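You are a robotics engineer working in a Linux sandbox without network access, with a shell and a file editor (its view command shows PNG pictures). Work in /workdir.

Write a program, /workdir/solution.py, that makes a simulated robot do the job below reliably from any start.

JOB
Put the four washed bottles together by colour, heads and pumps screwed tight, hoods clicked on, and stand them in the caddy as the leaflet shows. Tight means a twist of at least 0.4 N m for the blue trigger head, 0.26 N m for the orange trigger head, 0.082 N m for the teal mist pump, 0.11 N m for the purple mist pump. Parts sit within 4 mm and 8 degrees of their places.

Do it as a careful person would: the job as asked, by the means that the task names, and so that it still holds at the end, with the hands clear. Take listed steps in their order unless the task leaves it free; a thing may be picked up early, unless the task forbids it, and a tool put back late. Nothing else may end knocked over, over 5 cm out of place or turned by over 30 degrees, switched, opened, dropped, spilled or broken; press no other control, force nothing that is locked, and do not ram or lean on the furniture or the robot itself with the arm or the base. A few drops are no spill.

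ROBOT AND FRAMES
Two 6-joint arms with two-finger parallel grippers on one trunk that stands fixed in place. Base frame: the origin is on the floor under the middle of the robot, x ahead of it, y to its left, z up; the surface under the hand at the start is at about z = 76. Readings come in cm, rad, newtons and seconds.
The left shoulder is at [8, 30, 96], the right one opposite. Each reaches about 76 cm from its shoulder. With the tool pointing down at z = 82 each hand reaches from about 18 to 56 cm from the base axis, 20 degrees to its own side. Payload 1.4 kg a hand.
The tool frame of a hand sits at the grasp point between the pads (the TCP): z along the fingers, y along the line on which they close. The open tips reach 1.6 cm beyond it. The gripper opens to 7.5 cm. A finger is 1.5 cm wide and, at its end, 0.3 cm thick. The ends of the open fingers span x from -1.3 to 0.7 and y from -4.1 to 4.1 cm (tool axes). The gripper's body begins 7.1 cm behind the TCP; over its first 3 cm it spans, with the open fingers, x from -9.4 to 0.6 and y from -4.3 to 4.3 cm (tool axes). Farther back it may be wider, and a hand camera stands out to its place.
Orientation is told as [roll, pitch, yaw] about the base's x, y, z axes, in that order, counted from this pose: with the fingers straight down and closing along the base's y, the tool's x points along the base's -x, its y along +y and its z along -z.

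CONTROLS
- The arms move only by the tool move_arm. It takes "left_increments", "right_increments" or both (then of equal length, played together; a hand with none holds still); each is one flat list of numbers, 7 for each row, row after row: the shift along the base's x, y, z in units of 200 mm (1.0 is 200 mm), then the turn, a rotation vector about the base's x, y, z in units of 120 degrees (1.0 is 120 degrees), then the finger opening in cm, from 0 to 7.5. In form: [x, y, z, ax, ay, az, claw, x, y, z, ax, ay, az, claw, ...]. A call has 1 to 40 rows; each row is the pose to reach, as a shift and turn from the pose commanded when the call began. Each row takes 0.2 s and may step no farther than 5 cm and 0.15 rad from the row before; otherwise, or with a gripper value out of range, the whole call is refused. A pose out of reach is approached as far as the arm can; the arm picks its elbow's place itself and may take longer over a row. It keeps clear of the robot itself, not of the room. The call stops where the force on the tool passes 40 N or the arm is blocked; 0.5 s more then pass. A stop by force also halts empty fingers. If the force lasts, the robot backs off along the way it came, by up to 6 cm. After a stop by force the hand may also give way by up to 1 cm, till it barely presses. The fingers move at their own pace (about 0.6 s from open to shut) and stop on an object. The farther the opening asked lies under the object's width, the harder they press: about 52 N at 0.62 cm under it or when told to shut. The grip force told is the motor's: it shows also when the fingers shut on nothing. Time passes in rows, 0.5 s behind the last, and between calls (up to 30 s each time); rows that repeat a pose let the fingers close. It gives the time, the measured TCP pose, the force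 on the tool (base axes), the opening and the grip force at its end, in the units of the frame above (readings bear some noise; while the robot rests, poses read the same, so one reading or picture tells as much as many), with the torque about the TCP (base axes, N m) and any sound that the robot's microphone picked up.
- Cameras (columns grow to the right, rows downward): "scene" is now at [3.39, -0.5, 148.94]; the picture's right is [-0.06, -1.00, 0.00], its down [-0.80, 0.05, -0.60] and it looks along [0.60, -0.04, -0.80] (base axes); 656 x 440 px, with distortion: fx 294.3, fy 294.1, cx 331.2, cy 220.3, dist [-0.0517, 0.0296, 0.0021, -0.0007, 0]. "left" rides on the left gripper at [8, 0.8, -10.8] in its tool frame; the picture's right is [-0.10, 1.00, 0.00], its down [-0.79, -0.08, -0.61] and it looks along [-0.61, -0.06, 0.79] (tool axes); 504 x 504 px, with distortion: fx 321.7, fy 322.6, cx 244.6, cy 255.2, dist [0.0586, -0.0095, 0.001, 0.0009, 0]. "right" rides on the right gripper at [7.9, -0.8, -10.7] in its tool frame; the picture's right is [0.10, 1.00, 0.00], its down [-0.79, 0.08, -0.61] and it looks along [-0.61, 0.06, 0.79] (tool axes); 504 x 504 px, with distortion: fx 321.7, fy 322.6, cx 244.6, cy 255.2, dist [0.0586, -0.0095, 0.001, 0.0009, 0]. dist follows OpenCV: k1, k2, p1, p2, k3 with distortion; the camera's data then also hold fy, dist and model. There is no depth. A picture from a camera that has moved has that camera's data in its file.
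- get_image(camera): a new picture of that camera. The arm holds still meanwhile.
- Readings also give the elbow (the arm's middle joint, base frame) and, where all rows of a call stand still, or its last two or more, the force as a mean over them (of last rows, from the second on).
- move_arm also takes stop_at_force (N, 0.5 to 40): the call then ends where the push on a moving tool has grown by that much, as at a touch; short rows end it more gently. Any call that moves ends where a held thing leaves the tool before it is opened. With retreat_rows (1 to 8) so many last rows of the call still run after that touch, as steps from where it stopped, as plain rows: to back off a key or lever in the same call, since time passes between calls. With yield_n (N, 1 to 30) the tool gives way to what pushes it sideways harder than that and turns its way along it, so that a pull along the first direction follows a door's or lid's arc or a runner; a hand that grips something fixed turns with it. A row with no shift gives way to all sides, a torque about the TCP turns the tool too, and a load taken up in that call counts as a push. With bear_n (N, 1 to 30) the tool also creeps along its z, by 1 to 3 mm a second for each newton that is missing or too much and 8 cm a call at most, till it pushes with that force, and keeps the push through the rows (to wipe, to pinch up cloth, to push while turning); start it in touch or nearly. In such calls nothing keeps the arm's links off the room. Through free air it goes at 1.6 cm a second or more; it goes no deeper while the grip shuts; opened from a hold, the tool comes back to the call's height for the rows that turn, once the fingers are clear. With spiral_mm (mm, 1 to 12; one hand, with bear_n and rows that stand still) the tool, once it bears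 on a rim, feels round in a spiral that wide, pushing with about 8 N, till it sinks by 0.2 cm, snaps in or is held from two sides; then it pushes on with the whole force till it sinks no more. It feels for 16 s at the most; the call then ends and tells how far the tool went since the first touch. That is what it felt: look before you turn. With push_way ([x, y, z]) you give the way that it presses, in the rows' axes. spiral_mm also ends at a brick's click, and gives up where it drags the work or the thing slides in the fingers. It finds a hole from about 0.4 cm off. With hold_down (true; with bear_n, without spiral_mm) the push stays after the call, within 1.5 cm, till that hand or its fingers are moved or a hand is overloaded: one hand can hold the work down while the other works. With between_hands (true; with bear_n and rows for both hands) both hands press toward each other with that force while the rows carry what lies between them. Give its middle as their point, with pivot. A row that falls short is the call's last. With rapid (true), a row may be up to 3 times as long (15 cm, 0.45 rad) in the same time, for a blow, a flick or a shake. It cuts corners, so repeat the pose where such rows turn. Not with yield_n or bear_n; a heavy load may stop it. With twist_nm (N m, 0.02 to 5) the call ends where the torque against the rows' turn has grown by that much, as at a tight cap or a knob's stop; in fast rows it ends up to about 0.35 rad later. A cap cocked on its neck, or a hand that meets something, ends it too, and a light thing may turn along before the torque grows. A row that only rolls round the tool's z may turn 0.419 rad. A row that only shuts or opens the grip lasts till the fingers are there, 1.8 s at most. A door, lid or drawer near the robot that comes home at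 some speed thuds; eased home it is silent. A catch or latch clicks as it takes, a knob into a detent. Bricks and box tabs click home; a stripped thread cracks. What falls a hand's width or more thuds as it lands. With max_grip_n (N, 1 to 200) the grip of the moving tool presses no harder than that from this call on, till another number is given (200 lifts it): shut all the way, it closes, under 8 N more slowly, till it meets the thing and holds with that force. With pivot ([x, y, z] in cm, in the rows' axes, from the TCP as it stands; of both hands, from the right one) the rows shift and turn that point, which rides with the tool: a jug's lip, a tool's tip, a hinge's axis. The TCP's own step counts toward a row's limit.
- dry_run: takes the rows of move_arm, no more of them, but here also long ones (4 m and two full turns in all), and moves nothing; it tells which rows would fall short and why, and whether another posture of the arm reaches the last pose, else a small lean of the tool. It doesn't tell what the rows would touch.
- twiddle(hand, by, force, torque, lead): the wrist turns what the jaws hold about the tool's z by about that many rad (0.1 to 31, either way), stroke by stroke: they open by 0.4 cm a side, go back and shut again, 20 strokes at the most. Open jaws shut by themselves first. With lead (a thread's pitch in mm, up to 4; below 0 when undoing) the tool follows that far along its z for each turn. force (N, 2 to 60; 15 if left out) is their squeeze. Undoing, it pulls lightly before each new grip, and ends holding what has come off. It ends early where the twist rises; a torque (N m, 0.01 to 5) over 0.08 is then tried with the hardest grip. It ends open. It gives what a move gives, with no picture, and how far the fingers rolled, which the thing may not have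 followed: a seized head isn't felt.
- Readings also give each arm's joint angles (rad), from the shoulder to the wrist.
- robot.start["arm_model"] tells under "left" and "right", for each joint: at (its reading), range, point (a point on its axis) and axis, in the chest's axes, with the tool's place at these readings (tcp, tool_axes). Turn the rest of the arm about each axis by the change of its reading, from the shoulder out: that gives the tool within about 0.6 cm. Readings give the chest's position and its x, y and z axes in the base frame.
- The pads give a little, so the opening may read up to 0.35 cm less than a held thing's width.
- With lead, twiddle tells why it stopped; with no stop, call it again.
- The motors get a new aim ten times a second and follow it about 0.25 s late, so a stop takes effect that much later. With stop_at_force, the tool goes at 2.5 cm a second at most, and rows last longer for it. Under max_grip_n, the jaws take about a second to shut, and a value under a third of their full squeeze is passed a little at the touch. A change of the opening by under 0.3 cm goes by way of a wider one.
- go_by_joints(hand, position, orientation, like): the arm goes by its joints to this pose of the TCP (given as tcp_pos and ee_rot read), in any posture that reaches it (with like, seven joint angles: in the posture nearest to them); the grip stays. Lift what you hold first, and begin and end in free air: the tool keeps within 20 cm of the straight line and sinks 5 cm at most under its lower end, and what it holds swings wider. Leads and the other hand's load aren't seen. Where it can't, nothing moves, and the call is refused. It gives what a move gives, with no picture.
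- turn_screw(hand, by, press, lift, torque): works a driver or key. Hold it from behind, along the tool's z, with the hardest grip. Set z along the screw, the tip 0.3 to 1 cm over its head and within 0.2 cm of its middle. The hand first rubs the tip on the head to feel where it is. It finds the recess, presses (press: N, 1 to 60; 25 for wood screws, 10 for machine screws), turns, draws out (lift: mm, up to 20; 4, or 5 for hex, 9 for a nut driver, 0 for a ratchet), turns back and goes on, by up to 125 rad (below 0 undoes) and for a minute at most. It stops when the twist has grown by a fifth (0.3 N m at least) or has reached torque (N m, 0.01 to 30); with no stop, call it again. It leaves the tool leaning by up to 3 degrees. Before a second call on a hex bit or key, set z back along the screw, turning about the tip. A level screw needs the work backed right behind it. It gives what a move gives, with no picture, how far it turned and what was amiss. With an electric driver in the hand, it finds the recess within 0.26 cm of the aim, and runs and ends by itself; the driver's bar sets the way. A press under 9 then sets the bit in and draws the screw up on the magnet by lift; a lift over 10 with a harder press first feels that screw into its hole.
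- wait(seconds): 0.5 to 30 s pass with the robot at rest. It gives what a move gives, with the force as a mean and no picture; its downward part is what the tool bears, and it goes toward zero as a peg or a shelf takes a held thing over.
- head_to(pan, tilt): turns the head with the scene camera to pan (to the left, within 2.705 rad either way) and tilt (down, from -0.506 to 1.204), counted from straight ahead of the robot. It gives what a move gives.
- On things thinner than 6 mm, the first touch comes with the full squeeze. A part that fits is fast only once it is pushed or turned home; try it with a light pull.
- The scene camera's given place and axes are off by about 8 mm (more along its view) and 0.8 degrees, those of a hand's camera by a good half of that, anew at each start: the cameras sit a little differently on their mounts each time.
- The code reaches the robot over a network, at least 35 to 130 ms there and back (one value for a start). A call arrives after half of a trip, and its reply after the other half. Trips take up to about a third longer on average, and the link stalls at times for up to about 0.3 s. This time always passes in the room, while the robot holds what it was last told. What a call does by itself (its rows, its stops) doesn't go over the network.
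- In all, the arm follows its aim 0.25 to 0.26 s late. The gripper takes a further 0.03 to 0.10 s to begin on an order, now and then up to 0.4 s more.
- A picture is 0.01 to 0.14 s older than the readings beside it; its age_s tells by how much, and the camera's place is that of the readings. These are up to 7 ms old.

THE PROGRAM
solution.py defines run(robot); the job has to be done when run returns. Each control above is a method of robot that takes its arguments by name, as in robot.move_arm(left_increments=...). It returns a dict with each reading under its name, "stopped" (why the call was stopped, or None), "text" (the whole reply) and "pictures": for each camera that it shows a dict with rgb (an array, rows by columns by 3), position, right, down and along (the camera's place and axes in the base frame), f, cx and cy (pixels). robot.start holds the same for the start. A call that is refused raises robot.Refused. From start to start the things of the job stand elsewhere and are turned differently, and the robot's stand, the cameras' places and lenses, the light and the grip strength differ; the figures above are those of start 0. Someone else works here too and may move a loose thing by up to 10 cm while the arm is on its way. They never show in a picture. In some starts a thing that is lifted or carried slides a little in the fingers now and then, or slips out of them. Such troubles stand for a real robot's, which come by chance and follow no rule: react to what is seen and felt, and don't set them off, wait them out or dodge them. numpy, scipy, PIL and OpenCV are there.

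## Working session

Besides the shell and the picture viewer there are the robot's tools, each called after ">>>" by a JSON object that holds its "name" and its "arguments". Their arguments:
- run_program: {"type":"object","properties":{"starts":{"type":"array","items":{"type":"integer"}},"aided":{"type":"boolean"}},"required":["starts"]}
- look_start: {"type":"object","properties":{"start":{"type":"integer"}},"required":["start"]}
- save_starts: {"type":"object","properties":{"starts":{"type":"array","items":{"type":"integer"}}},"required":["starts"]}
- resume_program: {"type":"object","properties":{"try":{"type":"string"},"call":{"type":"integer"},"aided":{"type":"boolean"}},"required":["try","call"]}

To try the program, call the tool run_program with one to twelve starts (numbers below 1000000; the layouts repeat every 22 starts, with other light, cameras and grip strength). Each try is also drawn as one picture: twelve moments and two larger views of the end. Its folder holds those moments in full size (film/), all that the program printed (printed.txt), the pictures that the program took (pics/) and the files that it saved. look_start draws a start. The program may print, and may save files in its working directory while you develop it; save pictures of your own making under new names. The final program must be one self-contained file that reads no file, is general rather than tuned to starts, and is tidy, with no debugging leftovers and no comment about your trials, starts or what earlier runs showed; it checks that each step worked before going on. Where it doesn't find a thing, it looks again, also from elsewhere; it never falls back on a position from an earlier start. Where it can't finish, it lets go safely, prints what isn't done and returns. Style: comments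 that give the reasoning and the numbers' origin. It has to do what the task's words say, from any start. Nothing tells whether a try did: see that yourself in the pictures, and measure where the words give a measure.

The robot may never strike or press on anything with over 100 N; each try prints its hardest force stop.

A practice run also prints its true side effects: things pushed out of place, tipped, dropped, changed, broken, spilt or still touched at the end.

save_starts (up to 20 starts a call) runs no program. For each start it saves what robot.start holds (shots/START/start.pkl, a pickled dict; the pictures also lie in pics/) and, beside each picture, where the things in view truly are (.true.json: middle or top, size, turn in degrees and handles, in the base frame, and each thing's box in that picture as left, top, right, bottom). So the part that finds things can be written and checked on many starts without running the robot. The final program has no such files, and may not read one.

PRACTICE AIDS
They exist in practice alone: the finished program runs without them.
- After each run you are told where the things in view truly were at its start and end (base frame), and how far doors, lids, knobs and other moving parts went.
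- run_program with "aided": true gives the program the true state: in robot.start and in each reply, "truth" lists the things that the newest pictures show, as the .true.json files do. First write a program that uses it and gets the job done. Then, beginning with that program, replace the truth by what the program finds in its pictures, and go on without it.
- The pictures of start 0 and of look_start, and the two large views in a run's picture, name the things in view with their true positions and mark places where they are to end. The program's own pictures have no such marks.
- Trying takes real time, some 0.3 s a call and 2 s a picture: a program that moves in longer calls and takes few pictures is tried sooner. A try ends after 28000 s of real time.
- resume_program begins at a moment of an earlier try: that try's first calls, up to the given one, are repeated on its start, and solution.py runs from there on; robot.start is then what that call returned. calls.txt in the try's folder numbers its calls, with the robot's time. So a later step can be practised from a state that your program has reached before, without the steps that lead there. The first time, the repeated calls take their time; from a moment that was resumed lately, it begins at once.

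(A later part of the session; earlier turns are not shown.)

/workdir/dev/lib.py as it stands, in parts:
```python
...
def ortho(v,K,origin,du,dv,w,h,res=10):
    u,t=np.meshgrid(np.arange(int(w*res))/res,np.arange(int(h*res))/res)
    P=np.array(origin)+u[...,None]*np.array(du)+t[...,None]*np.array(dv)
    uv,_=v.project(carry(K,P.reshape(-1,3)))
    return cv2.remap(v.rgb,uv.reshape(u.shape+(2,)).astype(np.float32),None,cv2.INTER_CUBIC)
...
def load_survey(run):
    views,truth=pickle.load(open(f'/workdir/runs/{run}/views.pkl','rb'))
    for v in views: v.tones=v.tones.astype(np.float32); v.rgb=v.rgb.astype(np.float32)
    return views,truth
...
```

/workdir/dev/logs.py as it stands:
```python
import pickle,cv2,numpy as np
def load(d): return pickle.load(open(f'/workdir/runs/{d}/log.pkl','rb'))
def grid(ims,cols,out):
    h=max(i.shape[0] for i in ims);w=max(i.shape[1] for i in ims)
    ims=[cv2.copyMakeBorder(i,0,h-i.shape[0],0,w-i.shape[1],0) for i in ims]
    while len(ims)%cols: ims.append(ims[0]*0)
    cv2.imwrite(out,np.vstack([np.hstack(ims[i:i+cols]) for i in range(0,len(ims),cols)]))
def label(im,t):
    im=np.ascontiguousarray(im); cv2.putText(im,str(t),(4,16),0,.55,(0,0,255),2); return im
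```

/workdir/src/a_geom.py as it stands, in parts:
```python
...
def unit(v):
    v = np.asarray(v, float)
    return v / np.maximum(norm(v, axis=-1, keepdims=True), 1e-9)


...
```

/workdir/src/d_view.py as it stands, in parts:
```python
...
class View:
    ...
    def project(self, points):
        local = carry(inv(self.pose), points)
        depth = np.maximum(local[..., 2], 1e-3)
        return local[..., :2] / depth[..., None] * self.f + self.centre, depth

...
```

>>> {"name": "run_program", "arguments": {"starts": [7,8,9,10,12,13,14], "aided": true}}

```text
start 7: the program ran to its end; ended at 36 s after 16 calls; force stops 0; side effects: none; picture: runs/021_start7/film.png
truly, at the start (base frame, cm): blue sprayer body middle [35.1, 9.4, 82.4], turned 174.0 degrees; teal mister body middle [39.0, -23.0, 81.0], turned -4.0 degrees; purple mister body middle [59.6, 3.6, 81.0], turned 32.0 degrees; orange sprayer body middle [37.6, -2.5, 82.4], turned 85.0 degrees; blue trigger head middle [52.7, -31.5, 79.0], turned 7.0 degrees; orange trigger head middle [52.5, -46.2, 78.9], turned -20.0 degrees; teal mist pump middle [45.5, -30.0, 82.6], turned -90.0 degrees; purple mist pump middle [45.5, -37.0, 82.6], turned -90.0 degrees; teal spray hood middle [33.7, -29.0, 77.8], turned 101.0 degrees; purple spray hood middle [34.2, -38.0, 77.8], turned 87.0 degrees; blue gym shorts middle [50.7, 62.9, 79.5], its own corners (two of the hem, then the upper outer ends) [[51.9, 67.2, 76.1], [40.3, 66.5, 76.1], [39.1, 55.6, 76.5], [53.7, 53.1, 76.2]], the middle of its top edge [43.3, 60.3, 76.2], 18% lying open
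truly, at the end (base frame, cm): blue sprayer body middle [35.1, 9.4, 82.4], turned 174.0 degrees; teal mister body middle [39.0, -23.0, 81.0], turned -4.0 degrees; purple mister body middle [59.6, 3.6, 81.0], turned 32.0 degrees; orange sprayer body middle [37.6, -2.5, 82.4], turned 85.0 degrees; blue trigger head middle [52.7, -31.5, 79.0], turned 7.0 degrees; orange trigger head middle [52.5, -46.2, 78.9], turned -20.0 degrees; teal mist pump middle [45.5, -30.0, 82.6], turned -90.0 degrees; purple mist pump middle [45.5, -37.0, 82.6], turned -90.0 degrees; teal spray hood middle [33.7, -29.0, 77.8], turned 101.0 degrees; purple spray hood middle [34.2, -38.0, 77.8], turned 87.0 degrees; blue gym shorts middle [50.7, 62.9, 79.5], its own corners (two of the hem, then the upper outer ends) [[51.9, 67.2, 76.1], [40.3, 66.5, 76.1], [39.1, 55.6, 76.5], [53.7, 53.1, 76.2]], the middle of its top edge [43.3, 60.3, 76.2], 18% lying open
truly, parts that move: left bench drawer slides from 0 (shut) to 310 (open) mm: 0 at the start, 0 to 0 on the way, 0 at the end; right bench drawer slides from 0 (shut) to 310 (open) mm: 0 at the start, 0 to 0 on the way, 0 at the end

start 8: the program ran to its end; ended at 35 s after 16 calls; force stops 0; side effects: none; picture: runs/021_start8/film.png
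truly, at the start (base frame, cm): blue sprayer body middle [66.3, 25.8, 82.4], turned -81.0 degrees; teal mister body middle [64.8, 5.1, 81.0], turned 147.0 degrees; purple mister body middle [43.6, 7.1, 81.0], turned -132.0 degrees; orange sprayer body middle [49.8, 32.7, 82.4], turned 106.0 degrees; blue trigger head middle [57.0, -28.9, 79.0], turned -97.0 degrees; orange trigger head middle [50.6, -46.7, 77.8], turned -150.0 degrees; teal mist pump middle [50.4, -25.0, 82.7], turned -90.0 degrees; purple mist pump middle [50.5, -32.1, 82.6], turned -90.0 degrees; teal spray hood middle [39.5, -20.4, 77.8], turned -27.0 degrees; purple spray hood middle [38.2, -33.8, 77.8], turned -114.0 degrees; brown work mat middle [52.5, -5.0, 81.3], turned -90.0 degrees; bottle caddy middle [54.5, -5.0, 78.4], turned -90.0 degrees; blue gym shorts middle [55.7, 67.9, 79.5], its own corners (two of the hem, then the upper outer ends) [[56.9, 72.2, 76.1], [45.3, 71.5, 76.1], [44.1, 60.6, 76.5], [58.7, 58.1, 76.2]], the middle of its top edge [48.3, 65.3, 76.2], 18% lying open
truly, at the end (base frame, cm): blue sprayer body middle [66.3, 25.8, 82.4], turned -81.0 degrees; teal mister body middle [64.8, 5.1, 81.0], turned 147.0 degrees; purple mister body middle [43.6, 7.1, 81.0], turned -132.0 degrees; orange sprayer body middle [49.8, 32.7, 82.4], turned 106.0 degrees; blue trigger head middle [57.0, -28.9, 79.0], turned -97.0 degrees; orange trigger head middle [50.6, -46.7, 77.8], turned -150.0 degrees; teal mist pump middle [50.4, -25.0, 82.7], turned -90.0 degrees; purple mist pump middle [50.5, -32.1, 82.6], turned -90.0 degrees; teal spray hood middle [39.5, -20.4, 77.8], turned -27.0 degrees; purple spray hood middle [38.2, -33.8, 77.8], turned -114.0 degrees; blue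 gym shorts middle [55.7, 67.9, 79.5], its own corners (two of the hem, then the upper outer ends) [[56.9, 72.2, 76.1], [45.3, 71.5, 76.1], [44.1, 60.6, 76.5], [58.7, 58.1, 76.2]], the middle of its top edge [48.3, 65.3, 76.2], 18% lying open
truly, parts that move: left bench drawer slides from 0 (shut) to 310 (open) mm: 0 at the start, 0 to 0 on the way, 0 at the end; right bench drawer slides from 0 (shut) to 310 (open) mm: 0 at the start, 0 to 0 on the way, 0 at the end

start 9: the program ran to its end; ended at 46 s after 19 calls; force stops 0; side effects: none; picture: runs/021_start9/film.png
truly, at the start (base frame, cm): blue sprayer body middle [68.0, 2.2, 78.8], turned -83.0 degrees; teal mister body middle [32.1, 0.0, 81.0], turned -176.0 degrees; purple mister body middle [30.2, 13.1, 81.0], turned 84.0 degrees; orange sprayer body middle [44.3, 11.0, 82.4], turned 115.0 degrees; blue trigger head middle [50.4, -35.0, 84.7], turned 0.0 degrees; orange trigger head middle [46.0, -53.6, 78.4], turned 49.0 degrees; teal mist pump middle [40.5, -35.0, 82.6], turned -90.0 degrees; purple mist pump middle [40.5, -42.0, 82.6], turned -90.0 degrees; teal spray hood middle [29.5, -36.9, 77.8], turned 116.0 degrees; purple spray hood middle [25.2, -41.0, 77.1], turned 85.0 degrees; sponge middle [65.0, 38.0, 77.6]; blue gym shorts middle [45.7, 57.9, 79.5], its own corners (two of the hem, then the upper outer ends) [[46.9, 62.2, 76.1], [35.2, 61.5, 76.1], [34.0, 50.6, 76.5], [48.6, 48.1, 76.2]], the middle of its top edge [38.3, 55.3, 76.2], 18% lying open; left bench drawer middle [44.8, 8.0, 63.3], slid to 0.0 (shut 0.0, open 31.0); right bench drawer middle [44.8, -54.0, 63.3], slid to 0.0 (shut 0.0, open 31.0)
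truly, at the end (base frame, cm): blue sprayer body middle [68.0, 2.2, 78.8], turned -83.0 degrees; teal mister body middle [32.1, 0.0, 81.0], turned -176.0 degrees; purple mister body middle [30.2, 13.1, 81.0], turned 84.0 degrees; orange sprayer body middle [44.3, 11.0, 82.4], turned 115.0 degrees; blue trigger head middle [50.4, -35.0, 84.7], turned 0.0 degrees; orange trigger head middle [46.0, -53.6, 78.4], turned 49.0 degrees; teal mist pump middle [40.5, -35.0, 82.6], turned -90.0 degrees; purple mist pump middle [40.5, -42.0, 82.6], turned -90.0 degrees; teal spray hood middle [29.5, -36.9, 77.8], turned 116.0 degrees; purple spray hood middle [25.2, -41.0, 77.1], turned 85.0 degrees; blue gym shorts middle [45.7, 57.9, 79.5], its own corners (two of the hem, then the upper outer ends) [[46.9, 62.2, 76.1], [35.2, 61.5, 76.1], [34.0, 50.6, 76.5], [48.6, 48.1, 76.2]], the middle of its top edge [38.3, 55.3, 76.2], 18% lying open
truly, parts that move: left bench drawer slides from 0 (shut) to 310 (open) mm: 0 at the start, 0 to 0 on the way, 0 at the end; right bench drawer slides from 0 (shut) to 310 (open) mm: 0 at the start, 0 to 0 on the way, 0 at the end

start 10: the program ran to its end; ended at 40 s after 17 calls; force stops 0; side effects: none; picture: runs/021_start10/film.png
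truly, at the start (base frame, cm): blue sprayer body middle [58.8, 19.0, 82.4], turned 72.0 degrees; teal mister body middle [39.7, 23.2, 81.0], turned 11.0 degrees; purple mister body middle [38.8, 32.0, 81.0], turned -86.0 degrees; orange sprayer body middle [40.4, 8.7, 82.4], turned 103.0 degrees; blue trigger head middle [58.7, -22.9, 78.9], turned 166.0 degrees; orange trigger head middle [59.0, -39.0, 78.1], turned 24.0 degrees; teal mist pump middle [45.5, -25.0, 82.6], turned -90.0 degrees; purple mist pump middle [45.5, -32.0, 82.6], turned -90.0 degrees; teal spray hood middle [39.2, -21.4, 77.8], turned 115.0 degrees; purple spray hood middle [34.1, -29.2, 77.8], turned 167.0 degrees; bottle caddy middle [49.5, -5.0, 78.4], turned -90.0 degrees; brown work mat middle [47.5, -5.0, 81.3], turned -90.0 degrees; left bench drawer middle [49.8, 18.0, 63.3], slid to 0.0 (shut 0.0, open 31.0)
truly, at the end (base frame, cm): blue sprayer body middle [58.8, 19.0, 82.4], turned 72.0 degrees; teal mister body middle [39.7, 23.2, 81.0], turned 11.0 degrees; purple mister body middle [38.8, 32.0, 81.0], turned -86.0 degrees; orange sprayer body middle [40.4, 8.7, 82.4], turned 103.0 degrees; blue trigger head middle [58.7, -22.9, 78.9], turned 166.0 degrees; orange trigger head middle [59.0, -39.0, 78.1], turned 24.0 degrees; teal mist pump middle [45.5, -25.0, 82.6], turned -90.0 degrees; purple mist pump middle [45.5, -32.0, 82.6], turned -90.0 degrees; teal spray hood middle [39.2, -21.4, 77.8], turned 115.0 degrees; purple spray hood middle [34.1, -29.2, 77.8], turned 167.0 degrees; blue gym shorts middle [50.7, 67.9, 79.5], its own corners (two of the hem, then the upper outer ends) [[51.9, 72.2, 76.1], [40.3, 71.5, 76.1], [39.1, 60.6, 76.5], [53.7, 58.1, 76.2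]], the middle of its top edge [43.3, 65.3, 76.2], 18% lying open
truly, parts that move: left bench drawer slides from 0 (shut) to 310 (open) mm: 0 at the start, 0 to 0 on the way, 0 at the end; right bench drawer slides from 0 (shut) to 310 (open) mm: 0 at the start, 0 to 0 on the way, 0 at the end

start 12: the program ran to its end; ended at 38 s after 16 calls; force stops 0; side effects: none; picture: runs/021_start12/film.png
truly, at the start (base frame, cm): blue sprayer body middle [40.6, 41.2, 82.4], turned 31.0 degrees; teal mister body middle [50.6, 42.3, 81.0], turned 169.0 degrees; purple mister body middle [73.2, 17.6, 77.6], turned -92.0 degrees; orange sprayer body middle [55.3, 52.2, 78.5], turned -171.0 degrees; blue trigger head middle [57.4, -18.6, 79.0], turned -83.0 degrees; orange trigger head middle [58.8, -32.4, 79.0], turned -101.0 degrees; teal mist pump middle [50.5, -15.0, 82.6], turned -90.0 degrees; purple mist pump middle [50.5, -22.0, 82.6], turned -90.0 degrees; teal spray hood middle [46.8, -14.0, 77.8], turned -94.0 degrees; purple spray hood middle [46.4, -27.5, 77.8], turned 9.0 degrees
truly, at the end (base frame, cm): blue sprayer body middle [40.6, 41.2, 82.4], turned 31.0 degrees; teal mister body middle [50.6, 42.3, 81.0], turned 169.0 degrees; purple mister body middle [73.2, 17.6, 77.6], turned -92.0 degrees; orange sprayer body middle [55.3, 52.2, 78.5], turned -171.0 degrees; blue trigger head middle [57.4, -18.6, 79.0], turned -83.0 degrees; orange trigger head middle [58.8, -32.4, 79.0], turned -101.0 degrees; teal mist pump middle [50.5, -15.0, 82.6], turned -90.0 degrees; purple mist pump middle [50.5, -22.0, 82.6], turned -90.0 degrees; teal spray hood middle [46.8, -14.0, 77.8], turned -94.0 degrees; purple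 spray hood middle [46.4, -27.5, 77.8], turned 9.0 degrees
truly, parts that move: left bench drawer slides from 0 (shut) to 310 (open) mm: 0 at the start, 0 to 0 on the way, 0 at the end; right bench drawer slides from 0 (shut) to 310 (open) mm: 0 at the start, 0 to 0 on the way, 0 at the end

start 13: the program ran to its end; ended at 52 s after 20 calls; force stops 0; side effects: none; picture: runs/021_start13/film.png
truly, at the start (base frame, cm): blue sprayer body middle [39.3, 36.8, 82.4], turned -122.0 degrees; teal mister body middle [33.3, -5.5, 81.0], turned 4.0 degrees; purple mister body middle [60.8, 13.1, 81.0], turned 101.0 degrees; orange sprayer body middle [39.7, 16.9, 82.4], turned 38.0 degrees; blue trigger head middle [55.4, -20.0, 84.7], turned 0.0 degrees; orange trigger head middle [56.4, -54.0, 79.2], turned -162.0 degrees; teal mist pump middle [45.5, -20.0, 82.6], turned -90.0 degrees; purple mist pump middle [45.5, -27.0, 82.6], turned -90.0 degrees; teal spray hood middle [30.4, -14.8, 77.2], turned -62.0 degrees; purple spray hood middle [38.3, -29.4, 77.8], turned -64.0 degrees; left bench drawer middle [49.8, 23.0, 63.3], slid to 0.0 (shut 0.0, open 31.0); right bench drawer middle [49.8, -39.0, 63.3], slid to 0.0 (shut 0.0, open 31.0); brown work mat middle [47.5, 0.0, 81.3], turned -90.0 degrees; bottle caddy middle [49.5, 0.0, 78.4], turned -90.0 degrees; bottle leaflet middle [73.5, -15.0, 89.3], turned -90.0 degrees; sponge middle [70.0, 53.0, 77.6]
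truly, at the end (base frame, cm): blue sprayer body middle [39.3, 36.8, 82.4], turned -122.0 degrees; teal mister body middle [33.3, -5.5, 81.0], turned 4.0 degrees; purple mister body middle [60.8, 13.1, 81.0], turned 101.0 degrees; orange sprayer body middle [39.7, 16.9, 82.4], turned 38.0 degrees; blue trigger head middle [55.4, -20.0, 84.7], turned 0.0 degrees; orange trigger head middle [56.4, -54.0, 79.2], turned -162.0 degrees; teal mist pump middle [45.5, -20.0, 82.6], turned -90.0 degrees; purple mist pump middle [45.5, -27.0, 82.6], turned -90.0 degrees; teal spray hood middle [30.4, -14.8, 77.2], turned -62.0 degrees; purple spray hood middle [38.3, -29.4, 77.8], turned -64.0 degrees; blue gym shorts middle [50.7, 72.9, 79.5], its own corners (two of the hem, then the upper outer ends) [[51.9, 77.2, 76.1], [40.2, 76.5, 76.1], [39.0, 65.6, 76.5], [53.6, 63.1, 76.2]], the middle of its top edge [43.3, 70.3, 76.2], 18% lying open
truly, parts that move: left bench drawer slides from 0 (shut) to 310 (open) mm: 0 at the start, 0 to 0 on the way, 0 at the end; right bench drawer slides from 0 (shut) to 310 (open) mm: 0 at the start, 0 to 0 on the way, 0 at the end; kitchen scale tare button slides from 0 (shut) to 2 (open) mm: -0 at the start, -0 to -0 on the way, -0 at the end

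start 14: the program ran to its end; ended at 39 s after 18 calls; force stops 0; side effects: none; picture: runs/021_start14/film.png
truly, at the start (base frame, cm): blue sprayer body middle [48.1, 15.4, 82.4], turned -173.0 degrees; teal mister body middle [33.3, -10.5, 81.0], turned -25.0 degrees; purple mister body middle [68.2, 21.7, 77.6], turned 89.0 degrees; orange sprayer body middle [46.7, 31.4, 82.4], turned 103.0 degrees; blue trigger head middle [53.7, -24.4, 82.9], turned -163.0 degrees; orange trigger head middle [51.3, -41.1, 78.5], turned -162.0 degrees; teal mist pump middle [45.4, -25.0, 82.6], turned -89.0 degrees; purple mist pump middle [45.5, -32.0, 82.6], turned -90.0 degrees; teal spray hood middle [34.6, -25.4, 77.8], turned 153.0 degrees; purple spray hood middle [41.0, -39.6, 77.8], turned 174.0 degrees; brown work mat middle [47.5, -5.0, 81.3], turned -90.0 degrees; bottle caddy middle [49.5, -5.0, 78.4], turned -90.0 degrees; left bench drawer middle [49.8, 18.0, 63.3], slid to 0.0 (shut 0.0, open 31.0); right bench drawer middle [49.8, -44.0, 63.3], slid to 0.0 (shut 0.0, open 31.0); bottle leaflet middle [73.5, -20.0, 89.3], turned -90.0 degrees; sponge middle [70.0, 48.0, 77.6]
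truly, at the end (base frame, cm): blue sprayer body middle [48.1, 15.4, 82.4], turned -173.0 degrees; teal mister body middle [33.3, -10.5, 81.0], turned -25.0 degrees; purple mister body middle [68.2, 21.7, 77.6], turned 89.0 degrees; orange sprayer body middle [46.7, 31.4, 82.4], turned 103.0 degrees; blue trigger head middle [53.7, -24.4, 82.9], turned -163.0 degrees; orange trigger head middle [51.3, -41.1, 78.5], turned -162.0 degrees; teal mist pump middle [45.4, -25.0, 82.6], turned -89.0 degrees; purple mist pump middle [45.5, -32.0, 82.6], turned -90.0 degrees; teal spray hood middle [34.6, -25.4, 77.8], turned 153.0 degrees; purple spray hood middle [41.0, -39.6, 77.8], turned 174.0 degrees; blue gym shorts middle [50.7, 67.9, 79.5], its own corners (two of the hem, then the upper outer ends) [[51.9, 72.2, 76.1], [40.2, 71.5, 76.1], [39.0, 60.6, 76.5], [53.6, 58.1, 76.2]], the middle of its top edge [43.3, 65.3, 76.2], 18% lying open
truly, parts that move: left bench drawer slides from 0 (shut) to 310 (open) mm: 0 at the start, 0 to 0 on the way, 0 at the end; right bench drawer slides from 0 (shut) to 310 (open) mm: 0 at the start, 0 to 0 on the way, 0 at the end
```

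>>> {"name": "run_program", "arguments": {"starts": [11,16,17,18,19,20,21], "aided": true}}

```text
start 11: the program ran to its end; ended at 43 s after 19 calls; force stops 0; side effects: none; picture: runs/022_start11/film.png
truly, at the start (base frame, cm): blue sprayer body middle [44.2, 3.6, 82.4], turned 14.0 degrees; teal mister body middle [45.4, 31.4, 81.0], turned -34.0 degrees; purple mister body middle [38.5, 19.5, 81.0], turned 43.0 degrees; orange sprayer body middle [46.9, 19.3, 82.4], turned 153.0 degrees; blue trigger head middle [60.4, -20.0, 84.7], turned 0.0 degrees; orange trigger head middle [55.0, -34.8, 79.0], turned -84.0 degrees; teal mist pump middle [50.5, -20.0, 82.6], turned -90.0 degrees; purple mist pump middle [50.5, -27.0, 82.6], turned -90.0 degrees; teal spray hood middle [36.3, -18.2, 77.2], turned 124.0 degrees; purple spray hood middle [44.9, -28.6, 77.8], turned -43.0 degrees; left bench drawer middle [54.8, 23.0, 63.3], slid to 0.0 (shut 0.0, open 31.0); right bench drawer middle [54.8, -39.0, 63.3], slid to 0.0 (shut 0.0, open 31.0); brown work mat middle [52.5, 0.0, 81.3], turned -90.0 degrees; bottle caddy middle [54.5, 0.0, 78.4], turned -90.0 degrees; bottle leaflet middle [78.5, -15.0, 89.3], turned -90.0 degrees; sponge middle [75.0, 53.0, 77.6]
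truly, at the end (base frame, cm): blue sprayer body middle [44.2, 3.6, 82.4], turned 14.0 degrees; teal mister body middle [45.4, 31.4, 81.0], turned -34.0 degrees; purple mister body middle [38.5, 19.5, 81.0], turned 43.0 degrees; orange sprayer body middle [46.9, 19.3, 82.4], turned 153.0 degrees; blue trigger head middle [60.4, -20.0, 84.7], turned 0.0 degrees; orange trigger head middle [55.0, -34.8, 79.0], turned -84.0 degrees; teal mist pump middle [50.5, -20.0, 82.6], turned -90.0 degrees; purple mist pump middle [50.5, -27.0, 82.6], turned -90.0 degrees; teal spray hood middle [36.3, -18.2, 77.2], turned 124.0 degrees; purple spray hood middle [44.9, -28.6, 77.8], turned -43.0 degrees; blue gym shorts middle [55.7, 72.9, 79.5], its own corners (two of the hem, then the upper outer ends) [[56.9, 77.2, 76.1], [45.2, 76.5, 76.1], [44.0, 65.6, 76.5], [58.6, 63.1, 76.2]], the middle of its top edge [48.3, 70.3, 76.2], 18% lying open
truly, parts that move: left bench drawer slides from 0 (shut) to 310 (open) mm: 0 at the start, 0 to 0 on the way, 0 at the end; right bench drawer slides from 0 (shut) to 310 (open) mm: 0 at the start, 0 to 0 on the way, 0 at the end

start 16: the program ran to its end; ended at 46 s after 20 calls; force stops 0; side effects: none; picture: runs/022_start16/film.png
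truly, at the start (base frame, cm): blue sprayer body middle [55.2, 15.2, 82.4], turned 158.0 degrees; teal mister body middle [31.2, 0.0, 81.0], turned -29.0 degrees; purple mister body middle [56.0, 33.6, 81.0], turned -94.0 degrees; orange sprayer body middle [35.5, 35.4, 82.4], turned 106.0 degrees; blue trigger head middle [50.4, -20.0, 84.7], turned 0.0 degrees; orange trigger head middle [54.5, -33.4, 78.0], turned 9.0 degrees; teal mist pump middle [40.5, -20.0, 82.6], turned -90.0 degrees; purple mist pump middle [40.5, -27.0, 82.6], turned -90.0 degrees; teal spray hood middle [25.5, -15.3, 77.2], turned -75.0 degrees; purple spray hood middle [25.4, -19.8, 77.2], turned 10.0 degrees; left bench drawer middle [44.8, 23.0, 63.3], slid to 0.0 (shut 0.0, open 31.0); right bench drawer middle [44.8, -39.0, 63.3], slid to 0.0 (shut 0.0, open 31.0); bottle caddy middle [44.5, 0.0, 78.4], turned -90.0 degrees; brown work mat middle [42.5, 0.0, 81.3], turned -90.0 degrees; sponge middle [65.0, 53.0, 77.6]; bottle leaflet middle [68.5, -15.0, 89.3], turned -90.0 degrees
truly, at the end (base frame, cm): blue sprayer body middle [55.2, 15.2, 82.4], turned 158.0 degrees; teal mister body middle [31.2, 0.0, 81.0], turned -29.0 degrees; purple mister body middle [56.0, 33.6, 81.0], turned -94.0 degrees; orange sprayer body middle [35.5, 35.4, 82.4], turned 106.0 degrees; blue trigger head middle [50.4, -20.0, 84.7], turned 0.0 degrees; orange trigger head middle [54.5, -33.4, 78.0], turned 9.0 degrees; teal mist pump middle [40.5, -20.0, 82.6], turned -90.0 degrees; purple mist pump middle [40.5, -27.0, 82.6], turned -90.0 degrees; teal spray hood middle [25.5, -15.3, 77.2], turned -75.0 degrees; purple spray hood middle [25.4, -19.8, 77.2], turned 10.0 degrees; blue gym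 shorts middle [45.7, 72.9, 79.5], its own corners (two of the hem, then the upper outer ends) [[46.9, 77.2, 76.1], [35.2, 76.5, 76.1], [34.0, 65.6, 76.5], [48.6, 63.1, 76.2]], the middle of its top edge [38.3, 70.3, 76.2], 18% lying open
truly, parts that move: left bench drawer slides from 0 (shut) to 310 (open) mm: 0 at the start, 0 to 0 on the way, 0 at the end; right bench drawer slides from 0 (shut) to 310 (open) mm: 0 at the start, 0 to 0 on the way, 0 at the end

start 17: the program ran to its end; ended at 43 s after 18 calls; force stops 0; side effects: none; picture: runs/022_start17/film.png
truly, at the start (base frame, cm): blue sprayer body middle [34.5, -1.9, 82.4], turned -142.0 degrees; teal mister body middle [31.2, 14.7, 81.0], turned 157.0 degrees; purple mister body middle [57.1, 19.7, 81.0], turned -114.0 degrees; orange sprayer body middle [50.6, 31.9, 82.4], turned -162.0 degrees; blue trigger head middle [48.0, -27.9, 79.0], turned -80.0 degrees; orange trigger head middle [50.4, -37.0, 84.7], turned 0.0 degrees; teal mist pump middle [40.5, -25.0, 82.6], turned -90.0 degrees; purple mist pump middle [40.5, -32.0, 82.6], turned -90.0 degrees; teal spray hood middle [29.7, -20.2, 77.8], turned 59.0 degrees; purple spray hood middle [30.8, -33.3, 77.8], turned 169.0 degrees; brown work mat middle [42.5, -5.0, 81.3], turned -90.0 degrees; bottle caddy middle [44.5, -5.0, 78.4], turned -90.0 degrees; blue gym shorts middle [45.7, 67.9, 79.5], its own corners (two of the hem, then the upper outer ends) [[46.9, 72.2, 76.1], [35.3, 71.5, 76.1], [34.1, 60.6, 76.5], [48.7, 58.1, 76.2]], the middle of its top edge [38.3, 65.3, 76.2], 18% lying open; bottle leaflet middle [68.5, -20.0, 89.3], turned -90.0 degrees; sponge middle [65.0, 48.0, 77.6]; right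 bench drawer middle [44.8, -44.0, 63.3], slid to 0.0 (shut 0.0, open 31.0)
truly, at the end (base frame, cm): blue sprayer body middle [34.5, -1.9, 82.4], turned -142.0 degrees; teal mister body middle [31.2, 14.7, 81.0], turned 157.0 degrees; purple mister body middle [57.1, 19.7, 81.0], turned -114.0 degrees; orange sprayer body middle [50.6, 31.9, 82.4], turned -162.0 degrees; blue trigger head middle [48.0, -27.9, 79.0], turned -80.0 degrees; orange trigger head middle [50.4, -37.0, 84.7], turned 0.0 degrees; teal mist pump middle [40.5, -25.0, 82.6], turned -90.0 degrees; purple mist pump middle [40.5, -32.0, 82.6], turned -90.0 degrees; teal spray hood middle [29.7, -20.2, 77.8], turned 59.0 degrees; purple spray hood middle [30.8, -33.3, 77.8], turned 169.0 degrees; blue gym shorts middle [45.7, 67.9, 79.5], its own corners (two of the hem, then the upper outer ends) [[46.9, 72.2, 76.1], [35.3, 71.5, 76.1], [34.1, 60.6, 76.5], [48.7, 58.1, 76.2]], the middle of its top edge [38.3, 65.3, 76.2], 18% lying open
truly, parts that move: right bench drawer slides from 0 (shut) to 310 (open) mm: 0 at the start, 0 to 0 on the way, 0 at the end; left bench drawer slides from 0 (shut) to 310 (open) mm: 0 at the start, 0 to 0 on the way, 0 at the end

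start 18: the program ran to its end; ended at 52 s after 20 calls; force stops 0; side effects: none; picture: runs/022_start18/film.png
truly, at the start (base frame, cm): blue sprayer body middle [39.3, 43.9, 78.8], turned 167.0 degrees; teal mister body middle [39.2, 19.8, 81.0], turned 28.0 degrees; purple mister body middle [34.0, 4.8, 81.0], turned 142.0 degrees; orange sprayer body middle [54.4, 27.3, 82.4], turned -32.0 degrees; blue trigger head middle [54.7, -24.1, 79.0], turned -14.0 degrees; orange trigger head middle [45.1, -41.7, 79.0], turned -116.0 degrees; teal mist pump middle [40.5, -25.0, 82.6], turned -90.0 degrees; purple mist pump middle [40.5, -32.0, 82.6], turned -90.0 degrees; teal spray hood middle [29.4, -23.8, 77.8], turned 66.0 degrees; purple spray hood middle [36.0, -27.7, 77.8], turned 104.0 degrees; brown work mat middle [42.5, -5.0, 81.3], turned -90.0 degrees; bottle caddy middle [44.5, -5.0, 78.4], turned -90.0 degrees; bottle leaflet middle [68.5, -20.0, 89.3], turned -90.0 degrees; left bench drawer middle [44.8, 18.0, 63.3], slid to 0.0 (shut 0.0, open 31.0)
truly, at the end (base frame, cm): blue sprayer body middle [39.3, 43.9, 78.8], turned 167.0 degrees; teal mister body middle [39.2, 19.8, 81.0], turned 28.0 degrees; purple mister body middle [34.0, 4.8, 81.0], turned 142.0 degrees; orange sprayer body middle [54.4, 27.3, 82.4], turned -32.0 degrees; blue trigger head middle [54.7, -24.1, 79.0], turned -14.0 degrees; orange trigger head middle [45.1, -41.7, 79.0], turned -116.0 degrees; teal mist pump middle [40.5, -25.0, 82.6], turned -90.0 degrees; purple mist pump middle [40.5, -32.0, 82.6], turned -90.0 degrees; teal spray hood middle [29.4, -23.8, 77.8], turned 66.0 degrees; purple spray hood middle [36.0, -27.7, 77.8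], turned 104.0 degrees; blue gym shorts middle [45.7, 67.9, 79.5], its own corners (two of the hem, then the upper outer ends) [[46.9, 72.2, 76.1], [35.3, 71.5, 76.1], [34.1, 60.6, 76.5], [48.7, 58.1, 76.2]], the middle of its top edge [38.3, 65.3, 76.2], 18% lying open
truly, parts that move: left bench drawer slides from 0 (shut) to 310 (open) mm: 0 at the start, 0 to 0 on the way, 0 at the end; right bench drawer slides from 0 (shut) to 310 (open) mm: 0 at the start, 0 to 0 on the way, 0 at the end

start 19: the program ran to its end; ended at 48 s after 21 calls; force stops 0; side effects: none; picture: runs/022_start19/film.png
truly, at the start (base frame, cm): blue sprayer body middle [51.6, 20.4, 82.4], turned 36.0 degrees; teal mister body middle [42.8, 17.7, 81.0], turned 11.0 degrees; purple mister body middle [47.3, 0.2, 81.0], turned 0.0 degrees; orange sprayer body middle [38.8, -5.3, 82.4], turned 48.0 degrees; blue trigger head middle [60.4, -30.0, 84.7], turned 0.0 degrees; orange trigger head middle [56.3, -42.2, 79.0], turned 107.0 degrees; teal mist pump middle [50.5, -30.0, 82.6], turned -90.0 degrees; purple mist pump middle [50.5, -37.0, 82.6], turned -90.0 degrees; teal spray hood middle [43.6, -22.5, 77.8], turned 156.0 degrees; purple spray hood middle [43.8, -32.4, 77.8], turned 38.0 degrees; left bench drawer middle [54.8, 13.0, 63.3], slid to 0.0 (shut 0.0, open 31.0); blue gym shorts middle [55.7, 62.9, 79.5], its own corners (two of the hem, then the upper outer ends) [[56.9, 67.2, 76.1], [45.2, 66.5, 76.1], [44.0, 55.6, 76.5], [58.6, 53.1, 76.2]], the middle of its top edge [48.3, 60.3, 76.2], 18% lying open; right bench drawer middle [54.8, -49.0, 63.3], slid to 0.0 (shut 0.0, open 31.0); sponge middle [75.0, 43.0, 77.6]; bottle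 caddy middle [54.5, -10.0, 78.4], turned -90.0 degrees
truly, at the end (base frame, cm): blue sprayer body middle [51.6, 20.4, 82.4], turned 36.0 degrees; teal mister body middle [42.8, 17.7, 81.0], turned 11.0 degrees; purple mister body middle [47.3, 0.2, 81.0], turned 0.0 degrees; orange sprayer body middle [38.8, -5.3, 82.4], turned 48.0 degrees; blue trigger head middle [60.4, -30.0, 84.7], turned 0.0 degrees; orange trigger head middle [56.3, -42.2, 79.0], turned 107.0 degrees; teal mist pump middle [50.5, -30.0, 82.6], turned -90.0 degrees; purple mist pump middle [50.5, -37.0, 82.6], turned -90.0 degrees; teal spray hood middle [43.6, -22.5, 77.8], turned 156.0 degrees; purple spray hood middle [43.8, -32.4, 77.8], turned 38.0 degrees; blue gym shorts middle [55.7, 62.9, 79.5], its own corners (two of the hem, then the upper outer ends) [[56.9, 67.2, 76.1], [45.2, 66.5, 76.1], [44.0, 55.6, 76.5], [58.6, 53.1, 76.2]], the middle of its top edge [48.3, 60.3, 76.2], 18% lying open
truly, parts that move: left bench drawer slides from 0 (shut) to 310 (open) mm: 0 at the start, 0 to 0 on the way, 0 at the end; right bench drawer slides from 0 (shut) to 310 (open) mm: 0 at the start, 0 to 0 on the way, 0 at the end

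start 20: the program ran to its end; ended at 44 s after 18 calls; force stops 0; side effects: none; picture: runs/022_start20/film.png
truly, at the start (base frame, cm): blue sprayer body middle [42.6, 5.6, 82.4], turned -128.0 degrees; teal mister body middle [40.3, 22.2, 81.0], turned 114.0 degrees; purple mister body middle [41.8, 15.7, 81.0], turned -169.0 degrees; orange sprayer body middle [59.5, 23.1, 82.4], turned 173.0 degrees; blue trigger head middle [60.4, -20.0, 84.7], turned 0.0 degrees; orange trigger head middle [39.3, -41.0, 83.1], turned 177.0 degrees; teal mist pump middle [50.5, -20.0, 82.6], turned -90.0 degrees; purple mist pump middle [50.5, -27.0, 82.6], turned -90.0 degrees; teal spray hood middle [38.9, -13.3, 77.8], turned 130.0 degrees; purple spray hood middle [44.5, -30.2, 77.8], turned 73.0 degrees; left bench drawer middle [54.8, 23.0, 63.3], slid to 0.0 (shut 0.0, open 31.0); right bench drawer middle [54.8, -39.0, 63.3], slid to 0.0 (shut 0.0, open 31.0); brown work mat middle [52.5, 0.0, 81.3], turned -90.0 degrees; bottle caddy middle [54.5, 0.0, 78.4], turned -90.0 degrees; bottle leaflet middle [78.5, -15.0, 89.3], turned -90.0 degrees
truly, at the end (base frame, cm): blue sprayer body middle [42.6, 5.6, 82.4], turned -128.0 degrees; teal mister body middle [40.3, 22.2, 81.0], turned 114.0 degrees; purple mister body middle [41.8, 15.7, 81.0], turned -169.0 degrees; orange sprayer body middle [59.5, 23.1, 82.4], turned 173.0 degrees; blue trigger head middle [60.4, -20.0, 84.7], turned 0.0 degrees; orange trigger head middle [39.3, -41.0, 83.1], turned 177.0 degrees; teal mist pump middle [50.5, -20.0, 82.6], turned -90.0 degrees; purple mist pump middle [50.5, -27.0, 82.6], turned -90.0 degrees; teal spray hood middle [38.9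, -13.3, 77.8], turned 130.0 degrees; purple spray hood middle [44.5, -30.2, 77.8], turned 73.0 degrees; blue gym shorts middle [55.7, 72.9, 79.5], its own corners (two of the hem, then the upper outer ends) [[56.9, 77.2, 76.1], [45.2, 76.5, 76.1], [44.0, 65.6, 76.5], [58.6, 63.1, 76.2]], the middle of its top edge [48.3, 70.3, 76.2], 18% lying open
truly, parts that move: left bench drawer slides from 0 (shut) to 310 (open) mm: 0 at the start, 0 to 0 on the way, 0 at the end; right bench drawer slides from 0 (shut) to 310 (open) mm: 0 at the start, 0 to 0 on the way, 0 at the end; kitchen scale tare button slides from 0 (shut) to 2 (open) mm: -0 at the start, -0 to -0 on the way, -0 at the end

start 21: the program ran to its end; ended at 43 s after 19 calls; force stops 0; side effects: none; picture: runs/022_start21/film.png
truly, at the start (base frame, cm): blue sprayer body middle [62.2, 7.0, 82.4], turned 156.0 degrees; teal mister body middle [36.5, -6.5, 81.0], turned 11.0 degrees; purple mister body middle [33.3, 15.1, 81.0], turned -118.0 degrees; orange sprayer body middle [40.9, 31.1, 82.4], turned -1.0 degrees; blue trigger head middle [55.4, -25.0, 84.7], turned 0.0 degrees; orange trigger head middle [52.8, -36.3, 79.0], turned -49.0 degrees; teal mist pump middle [45.5, -25.0, 82.6], turned -90.0 degrees; purple mist pump middle [45.5, -32.0, 82.6], turned -90.0 degrees; teal spray hood middle [34.1, -22.9, 77.8], turned -18.0 degrees; purple spray hood middle [38.5, -26.9, 77.8], turned -122.0 degrees; brown work mat middle [47.5, -5.0, 81.3], turned -90.0 degrees; bottle caddy middle [49.5, -5.0, 78.4], turned -90.0 degrees; left bench drawer middle [49.8, 18.0, 63.3], slid to 0.0 (shut 0.0, open 31.0); right bench drawer middle [49.8, -44.0, 63.3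], slid to 0.0 (shut 0.0, open 31.0); bottle leaflet middle [73.5, -20.0, 89.3], turned -90.0 degrees; sponge middle [70.0, 48.0, 77.6]
truly, at the end (base frame, cm): blue sprayer body middle [62.2, 7.0, 82.4], turned 156.0 degrees; teal mister body middle [36.5, -6.5, 81.0], turned 11.0 degrees; purple mister body middle [33.3, 15.1, 81.0], turned -118.0 degrees; orange sprayer body middle [40.9, 31.1, 82.4], turned -1.0 degrees; blue trigger head middle [55.4, -25.0, 84.7], turned 0.0 degrees; orange trigger head middle [52.8, -36.3, 79.0], turned -49.0 degrees; teal mist pump middle [45.5, -25.0, 82.6], turned -90.0 degrees; purple mist pump middle [45.5, -32.0, 82.6], turned -90.0 degrees; teal spray hood middle [34.1, -22.9, 77.8], turned -18.0 degrees; purple spray hood middle [38.5, -26.9, 77.8], turned -122.0 degrees; blue gym shorts middle [50.7, 67.9, 79.5], its own corners (two of the hem, then the upper outer ends) [[51.9, 72.2, 76.1], [40.2, 71.5, 76.1], [39.0, 60.6, 76.5], [53.6, 58.1, 76.2]], the middle of its top edge [43.3, 65.3, 76.2], 18% lying open
truly, parts that move: left bench drawer slides from 0 (shut) to 310 (open) mm: 0 at the start, 0 to 0 on the way, 0 at the end; right bench drawer slides from 0 (shut) to 310 (open) mm: 0 at the start, 0 to 0 on the way, 0 at the end
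```

```bash
cd /workdir; cat > dev/sv.py <<'EOF'
import glob,re,ast
for s in range(22):
    f=glob.glob(f'/workdir/runs/02[012]_start{s}/log.txt')
    if not f: continue
    l=[x for x in open(f[0]) if x.startswith('RESULT')]
    if not l: print(s,'none'); continue
    n,r=l[0].split(' ',2)[1:]; r=ast.literal_eval(r)
    print(s,n,[x for x in r if x[1] is None or x[1][0]>0.35 or abs(x[1][1])>2.5])
EOF
python dev/sv.py
```

```text
0 5 []
1 5 [('blue head', [0.4, -0.2])]
2 5 []
3 5 []
4 5 []
5 6 []
6 5 [('blue head', [0.5, 3.4])]
7 5 []
8 5 [('teal pump', [0.3, -2.8])]
9 5 [('purple hood', [0.1, -2.9])]
10 5 [('orange head', [0.4, 0.4])]
11 5 []
12 5 [('blue body', [0.4, 0.6])]
13 6 []
14 5 [('purple body', [0.4, 1.3]), ('orange body', [0.4, 1.0])]
16 5 []
17 5 []
18 6 []
19 6 [('teal body', [0.4, 1.0])]
20 5 []
21 5 []
```

```bash
cd /workdir; cat > dev/leaf.py <<'EOF'
from lib import *
best=None
for s in (3,9,16,17,2,18):
    run=glob.glob(f'/workdir/runs/02[012]_start{s}')[0].split('/')[-1]
    views,_=load_survey(run)
    for v in views:
        c=np.array([22,-15,90.]); uv,d=v.project(c[None])
        cs=np.array([[14.3,6,76.7],[14.3,-36,76.7],[29.3,6,102.7],[29.3,-36,102.7]]); u,_=v.project(cs)
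        inside=((u>0)&(u<v.size)).all(1).sum()
        sc=v.f/d[0]*inside**2
        if best is None or sc>best[0]: best=sc,v,s
_,v,s=best; print(s)
im=ortho(v,HOME,[29.3,6.1,102.7],[0,-1,0],unit([-15,0,-26]),42.2,30,24)
cv2.imwrite('/workdir/v/a.png',np.clip(im[...,::-1]*1.2,0,255).astype(np.uint8))
EOF
cd dev; python leaf.py; ls /workdir/v | head -50
```

```text
18
a.png
b.png
m0.png
m1.png
m2.png
m3.png
```

View /workdir/v/a.png

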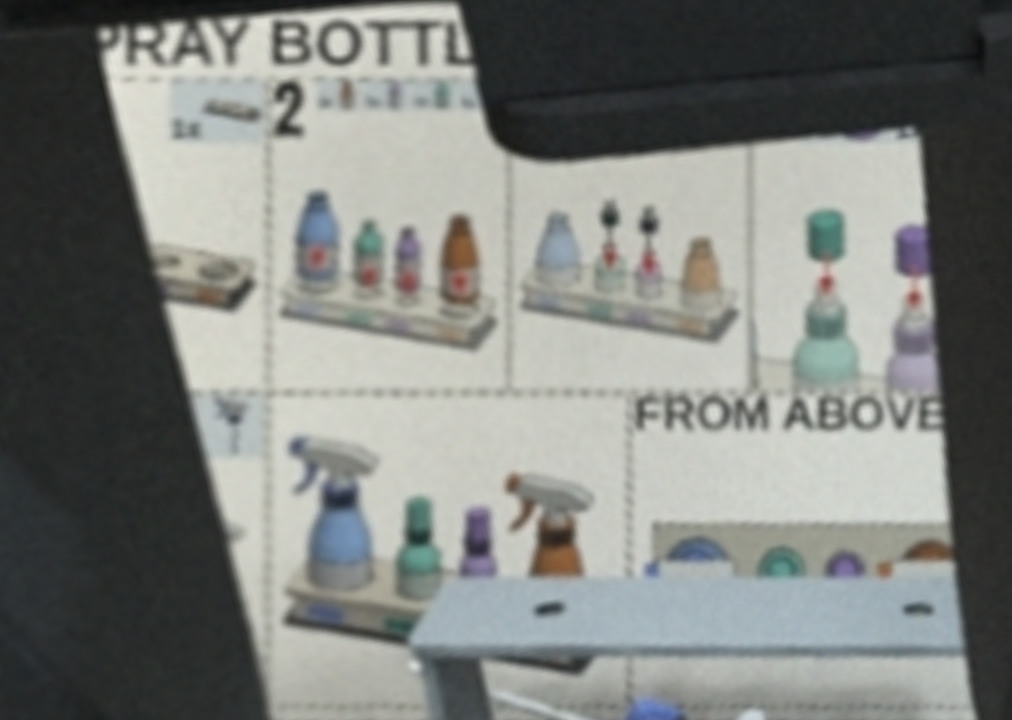

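```bash
cd /workdir; grep "  B" runs/015_start15/log.txt | sed -E 's/F\[[^]]*\]//g' | cut -c1-120; echo; grep -E "  B|STOP" runs/016_start15/log.txt | sed -E 's/F\[[^]]*\]//g' | cut -c1-260; echo;  grep -E "  B|STOP" runs/017_start15/log.txt | sed -E 's/F\[[^]]*\]//g' | cut -c1-160
```

```text
  B   l: Tax 0.02  q5 87.4 r: Tax 0.00  q5 -63.7 yaws -132.0 -5.0 rel 233.0
  B   l: Tax -0.04  q5 87.3 r: Tax 0.01  q5 -58.9 yaws -132.0 -9.0 rel 237.0
  B   l: Tax -0.05  q5 87.0 r: Tax 0.04  q5 -53.6 yaws -132.0 -14.0 rel 242.0
  B   l: Tax -0.00  q5 87.0 r: Tax 0.05  q5 -48.9 yaws -132.0 -19.0 rel 247.0
  B   l: Tax -0.01  q5 86.9 r: Tax 0.09  q5 -43.8 yaws -132.0 -24.0 rel 252.0
  B   l: Tax -0.00  q5 86.7 r: Tax 0.05  q5 -39.2 yaws -132.0 -28.0 rel 256.0
  B   l: Tax -0.00  q5 86.7 r: Tax 0.04  q5 -34.5 yaws -132.0 -33.0 rel 261.0
  B   l: Tax 0.00  q5 86.6 r: Tax 0.08  q5 -29.6 yaws -132.0 -38.0 rel 266.0
  B   l: Tax -0.02  q5 86.6 r: Tax 0.04  q5 -24.8 yaws -132.0 -43.0 rel 271.0
  B   l: Tax 0.03  q5 86.6 r: Tax 0.00  q5 -20.1 yaws -132.0 -48.0 rel 276.0
  B   l: Tax 0.00  q5 86.5 r: Tax 0.03  q5 -15.6 yaws -132.0 -53.0 rel 281.0
  B   l: Tax -0.03  q5 86.6 r: Tax 0.03  q5 -11.3 yaws -132.0 -58.0 rel 286.0
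  B   l: Tax -0.02  q5 86.6 r: Tax 0.05  q5 -6.1 yaws -132.0 -64.0 rel 292.0
  B   l: Tax -0.05  q5 86.6 r: Tax 0.03  q5 -1.8 yaws -132.0 -69.0 rel 297.0
  B   l: Tax -0.03  q5 86.5 r: Tax 0.06  q5 3.0 yaws -132.0 -74.0 rel 302.0
  B   l: Tax -0.06  q5 86.4 r: Tax 0.11  q5 7.7 yaws -132.0 -80.0 rel 308.0
  B   l: Tax -0.11  q5 86.4 r: Tax 0.13  q5 12.2 yaws -132.0 -86.0 rel 314.0
  B   l: Tax -0.08  q5 86.5 r: Tax 0.14  q5 16.5 yaws -132.0 -91.0 rel 319.0
  B   l: Tax -0.13  q5 86.6 r: Tax 0.12  q5 21.2 yaws -132.0 -97.0 rel 325.0
  B   l: Tax -0.36  q5 86.4 r: Tax 0.34  q5 24.6 yaws -132.0 -101.0 rel 329.0
  B   l: Tax -0.97  q5 86.3 r: Tax 1.03  q5 25.8 yaws -133.0 -102.0 rel 329.0
  B   l: Tax -0.76  q5 86.5 r: Tax 0.76  q5 32.4 yaws -140.0 -110.0 rel 330.0
  B   l: Tax -0.97  q5 86.6 r: Tax 0.97  q5 35.7 yaws -144.0 -114.0 rel 330.0
  B   l: Tax -1.00  q5 86.6 r: Tax 1.02  q5 39.8 yaws -148.0 -119.0 rel 331.0
  B   l: Tax -1.12  q5 86.6 r: Tax 1.25  q5 44.4 yaws -148.0 -119.0 rel 331.0
  B   l: Tax -0.98  q5 86.8 r: Tax 1.02  q5 49.8 yaws -149.0 -119.0 rel 330.0
  B   l: Tax -0.80  q5 86.8 r: Tax 0.89  q5 55.3 yaws -149.0 -119.0 rel 330.0

 #95 t162.6  r n29 p[32.95, 6.36, 96.65]  T[-0.03, -0.02, 0.05] o2.26/59.5 {'twist_nm': 0.2} ['stopped in row 22 (right hand): the torque grew by the amount asked; the commanded pose is now the measured one'] STOP stopped in row 22 (right hand): the torque gre
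  B   l: Tax 0.04  q5 87.2 r: Tax 0.06  q5 23.9 yaws -132.0 -101.0 rel 329.0
  B   l: Tax -0.39  q5 87.1 r: Tax 0.42  q5 24.3 yaws -132.0 -101.0 rel 329.0
  B   l: Tax -0.46  q5 87.1 r: Tax 0.46  q5 26.4 yaws -135.0 -104.0 rel 329.0
  B   l: Tax -0.44  q5 87.2 r: Tax 0.42  q5 28.2 yaws -137.0 -106.0 rel 329.0
  B   l: Tax -0.43  q5 87.3 r: Tax 0.47  q5 30.0 yaws -139.0 -108.0 rel 329.0

  B   l: Tax 0.07  q5 78.3 r: Tax -0.01  q5 -63.8 yaws 169.0 130.0 rel 39.0
  B   l: Tax -0.02  q5 78.0 r: Tax 0.08  q5 -48.1 yaws 169.0 115.0 rel 54.0
  B   l: Tax -0.05  q5 77.9 r: Tax 0.05  q5 -32.3 yaws 169.0 97.0 rel 72.0
  B   l: Tax -0.06  q5 77.7 r: Tax 0.05  q5 -16.6 yaws 169.0 78.0 rel 91.0
  B   l: Tax -0.05  q5 77.5 r: Tax 0.12  q5 -0.9 yaws 169.0 59.0 rel 110.0
  B   l: Tax -0.09  q5 77.6 r: Tax 0.07  q5 14.3 yaws 169.0 41.0 rel 128.0
  B   l: Tax -0.05  q5 77.4 r: Tax 0.08  q5 30.4 yaws 169.0 23.0 rel 146.0
  B   l: Tax -0.08  q5 77.3 r: Tax 0.14  q5 46.4 yaws 169.0 6.0 rel 163.0
  B   l: Tax -0.02  q5 77.4 r: Tax 0.06  q5 63.0 yaws 169.0 -10.0 rel 179.0
  B   l: Tax -0.05  q5 77.7 r: Tax 0.07  q5 -38.4 yaws -61.0 104.0 rel 195.0
  B   l: Tax -0.11  q5 77.6 r: Tax 0.10  q5 -22.7 yaws -61.0 86.0 rel 213.0
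  B   l: Tax -0.07  q5 77.3 r: Tax 0.06  q5 -6.6 yaws -61.0 67.0 rel 232.0
  B   l: Tax -0.09  q5 77.3 r: Tax 0.09  q5 8.7 yaws -61.0 49.0 rel 250.0
  B   l: Tax -0.08  q5 77.2 r: Tax 0.08  q5 24.8 yaws -62.0 30.0 rel 268.0
  B   l: Tax -0.08  q5 77.1 r: Tax 0.09  q5 40.7 yaws -62.0 13.0 rel 285.0
  B   l: Tax -0.09  q5 77.1 r: Tax 0.12  q5 56.9 yaws -62.0 -4.0 rel 302.0
  B   l: Tax -0.02  q5 77.2 r: Tax 0.11  q5 73.4 yaws -62.0 -20.0 rel 318.0
  B   l: Tax -0.08  q5 78.2 r: Tax 0.10  q5 -28.7 yaws 61.0 93.0 rel 328.0
  B   l: Tax -0.07  q5 78.1 r: Tax 0.07  q5 -12.8 yaws 61.0 75.0 rel 346.0
  B   l: Tax -0.04  q5 78.0 r: Tax 0.11  q5 2.9 yaws 61.0 56.0 rel 5.0
  B   l: Tax -0.08  q5 77.9 r: Tax 0.07  q5 18.1 yaws 61.0 38.0 rel 23.0
  B   l: Tax -0.06  q5 77.9 r: Tax 0.10  q5 34.1 yaws 61.0 20.0 rel 41.0
  B   l: Tax -0.06  q5 77.9 r: Tax 0.10  q5 50.3 yaws 61.0 3.0 rel 58.0
  B   l: Tax -0.32  q5 77.7 r: Tax 0.37  q5 65.3 yaws 61.0 -12.0 rel 73.0
 #275 t448.2  r n5 p[28.81, 10.41, 95.47]  T[-0.04, 0.09, -0.06] o1.82/60.2 {'twist_nm': 0.25} ['stopped in row 4 (right hand): the torque grew by the amount as
  B   l: Tax 0.09  q5 77.5 r: Tax -0.08  q5 75.5 yaws 60.0 -21.0 rel 81.0
  B   l: Tax -0.24  q5 77.5 r: Tax 0.28  q5 75.8 yaws 60.0 -21.0 rel 81.0
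  B   l: Tax -0.46  q5 77.3 r: Tax 0.51  q5 76.2 yaws 60.0 -22.0 rel 82.0
  B   l: Tax -0.57  q5 77.3 r: Tax 0.63  q5 77.6 yaws 60.0 -23.0 rel 83.0
  B   l: Tax -0.62  q5 77.2 r: Tax 0.69  q5 79.8 yaws 60.0 -25.0 rel 85.0
  B   l: Tax -0.62  q5 77.1 r: Tax 0.70  q5 81.8 yaws 60.0 -26.0 rel 86.0
  B   l: Tax -0.65  q5 77.2 r: Tax 0.71  q5 83.9 yaws 60.0 -28.0 rel 88.0
  B   l: Tax -0.69  q5 77.3 r: Tax 0.70  q5 86.1 yaws 60.0 -30.0 rel 90.0
  B   l: Tax -0.96  q5 77.1 r: Tax 1.02  q5 86.8 yaws 59.0 -30.0 rel 89.0
```

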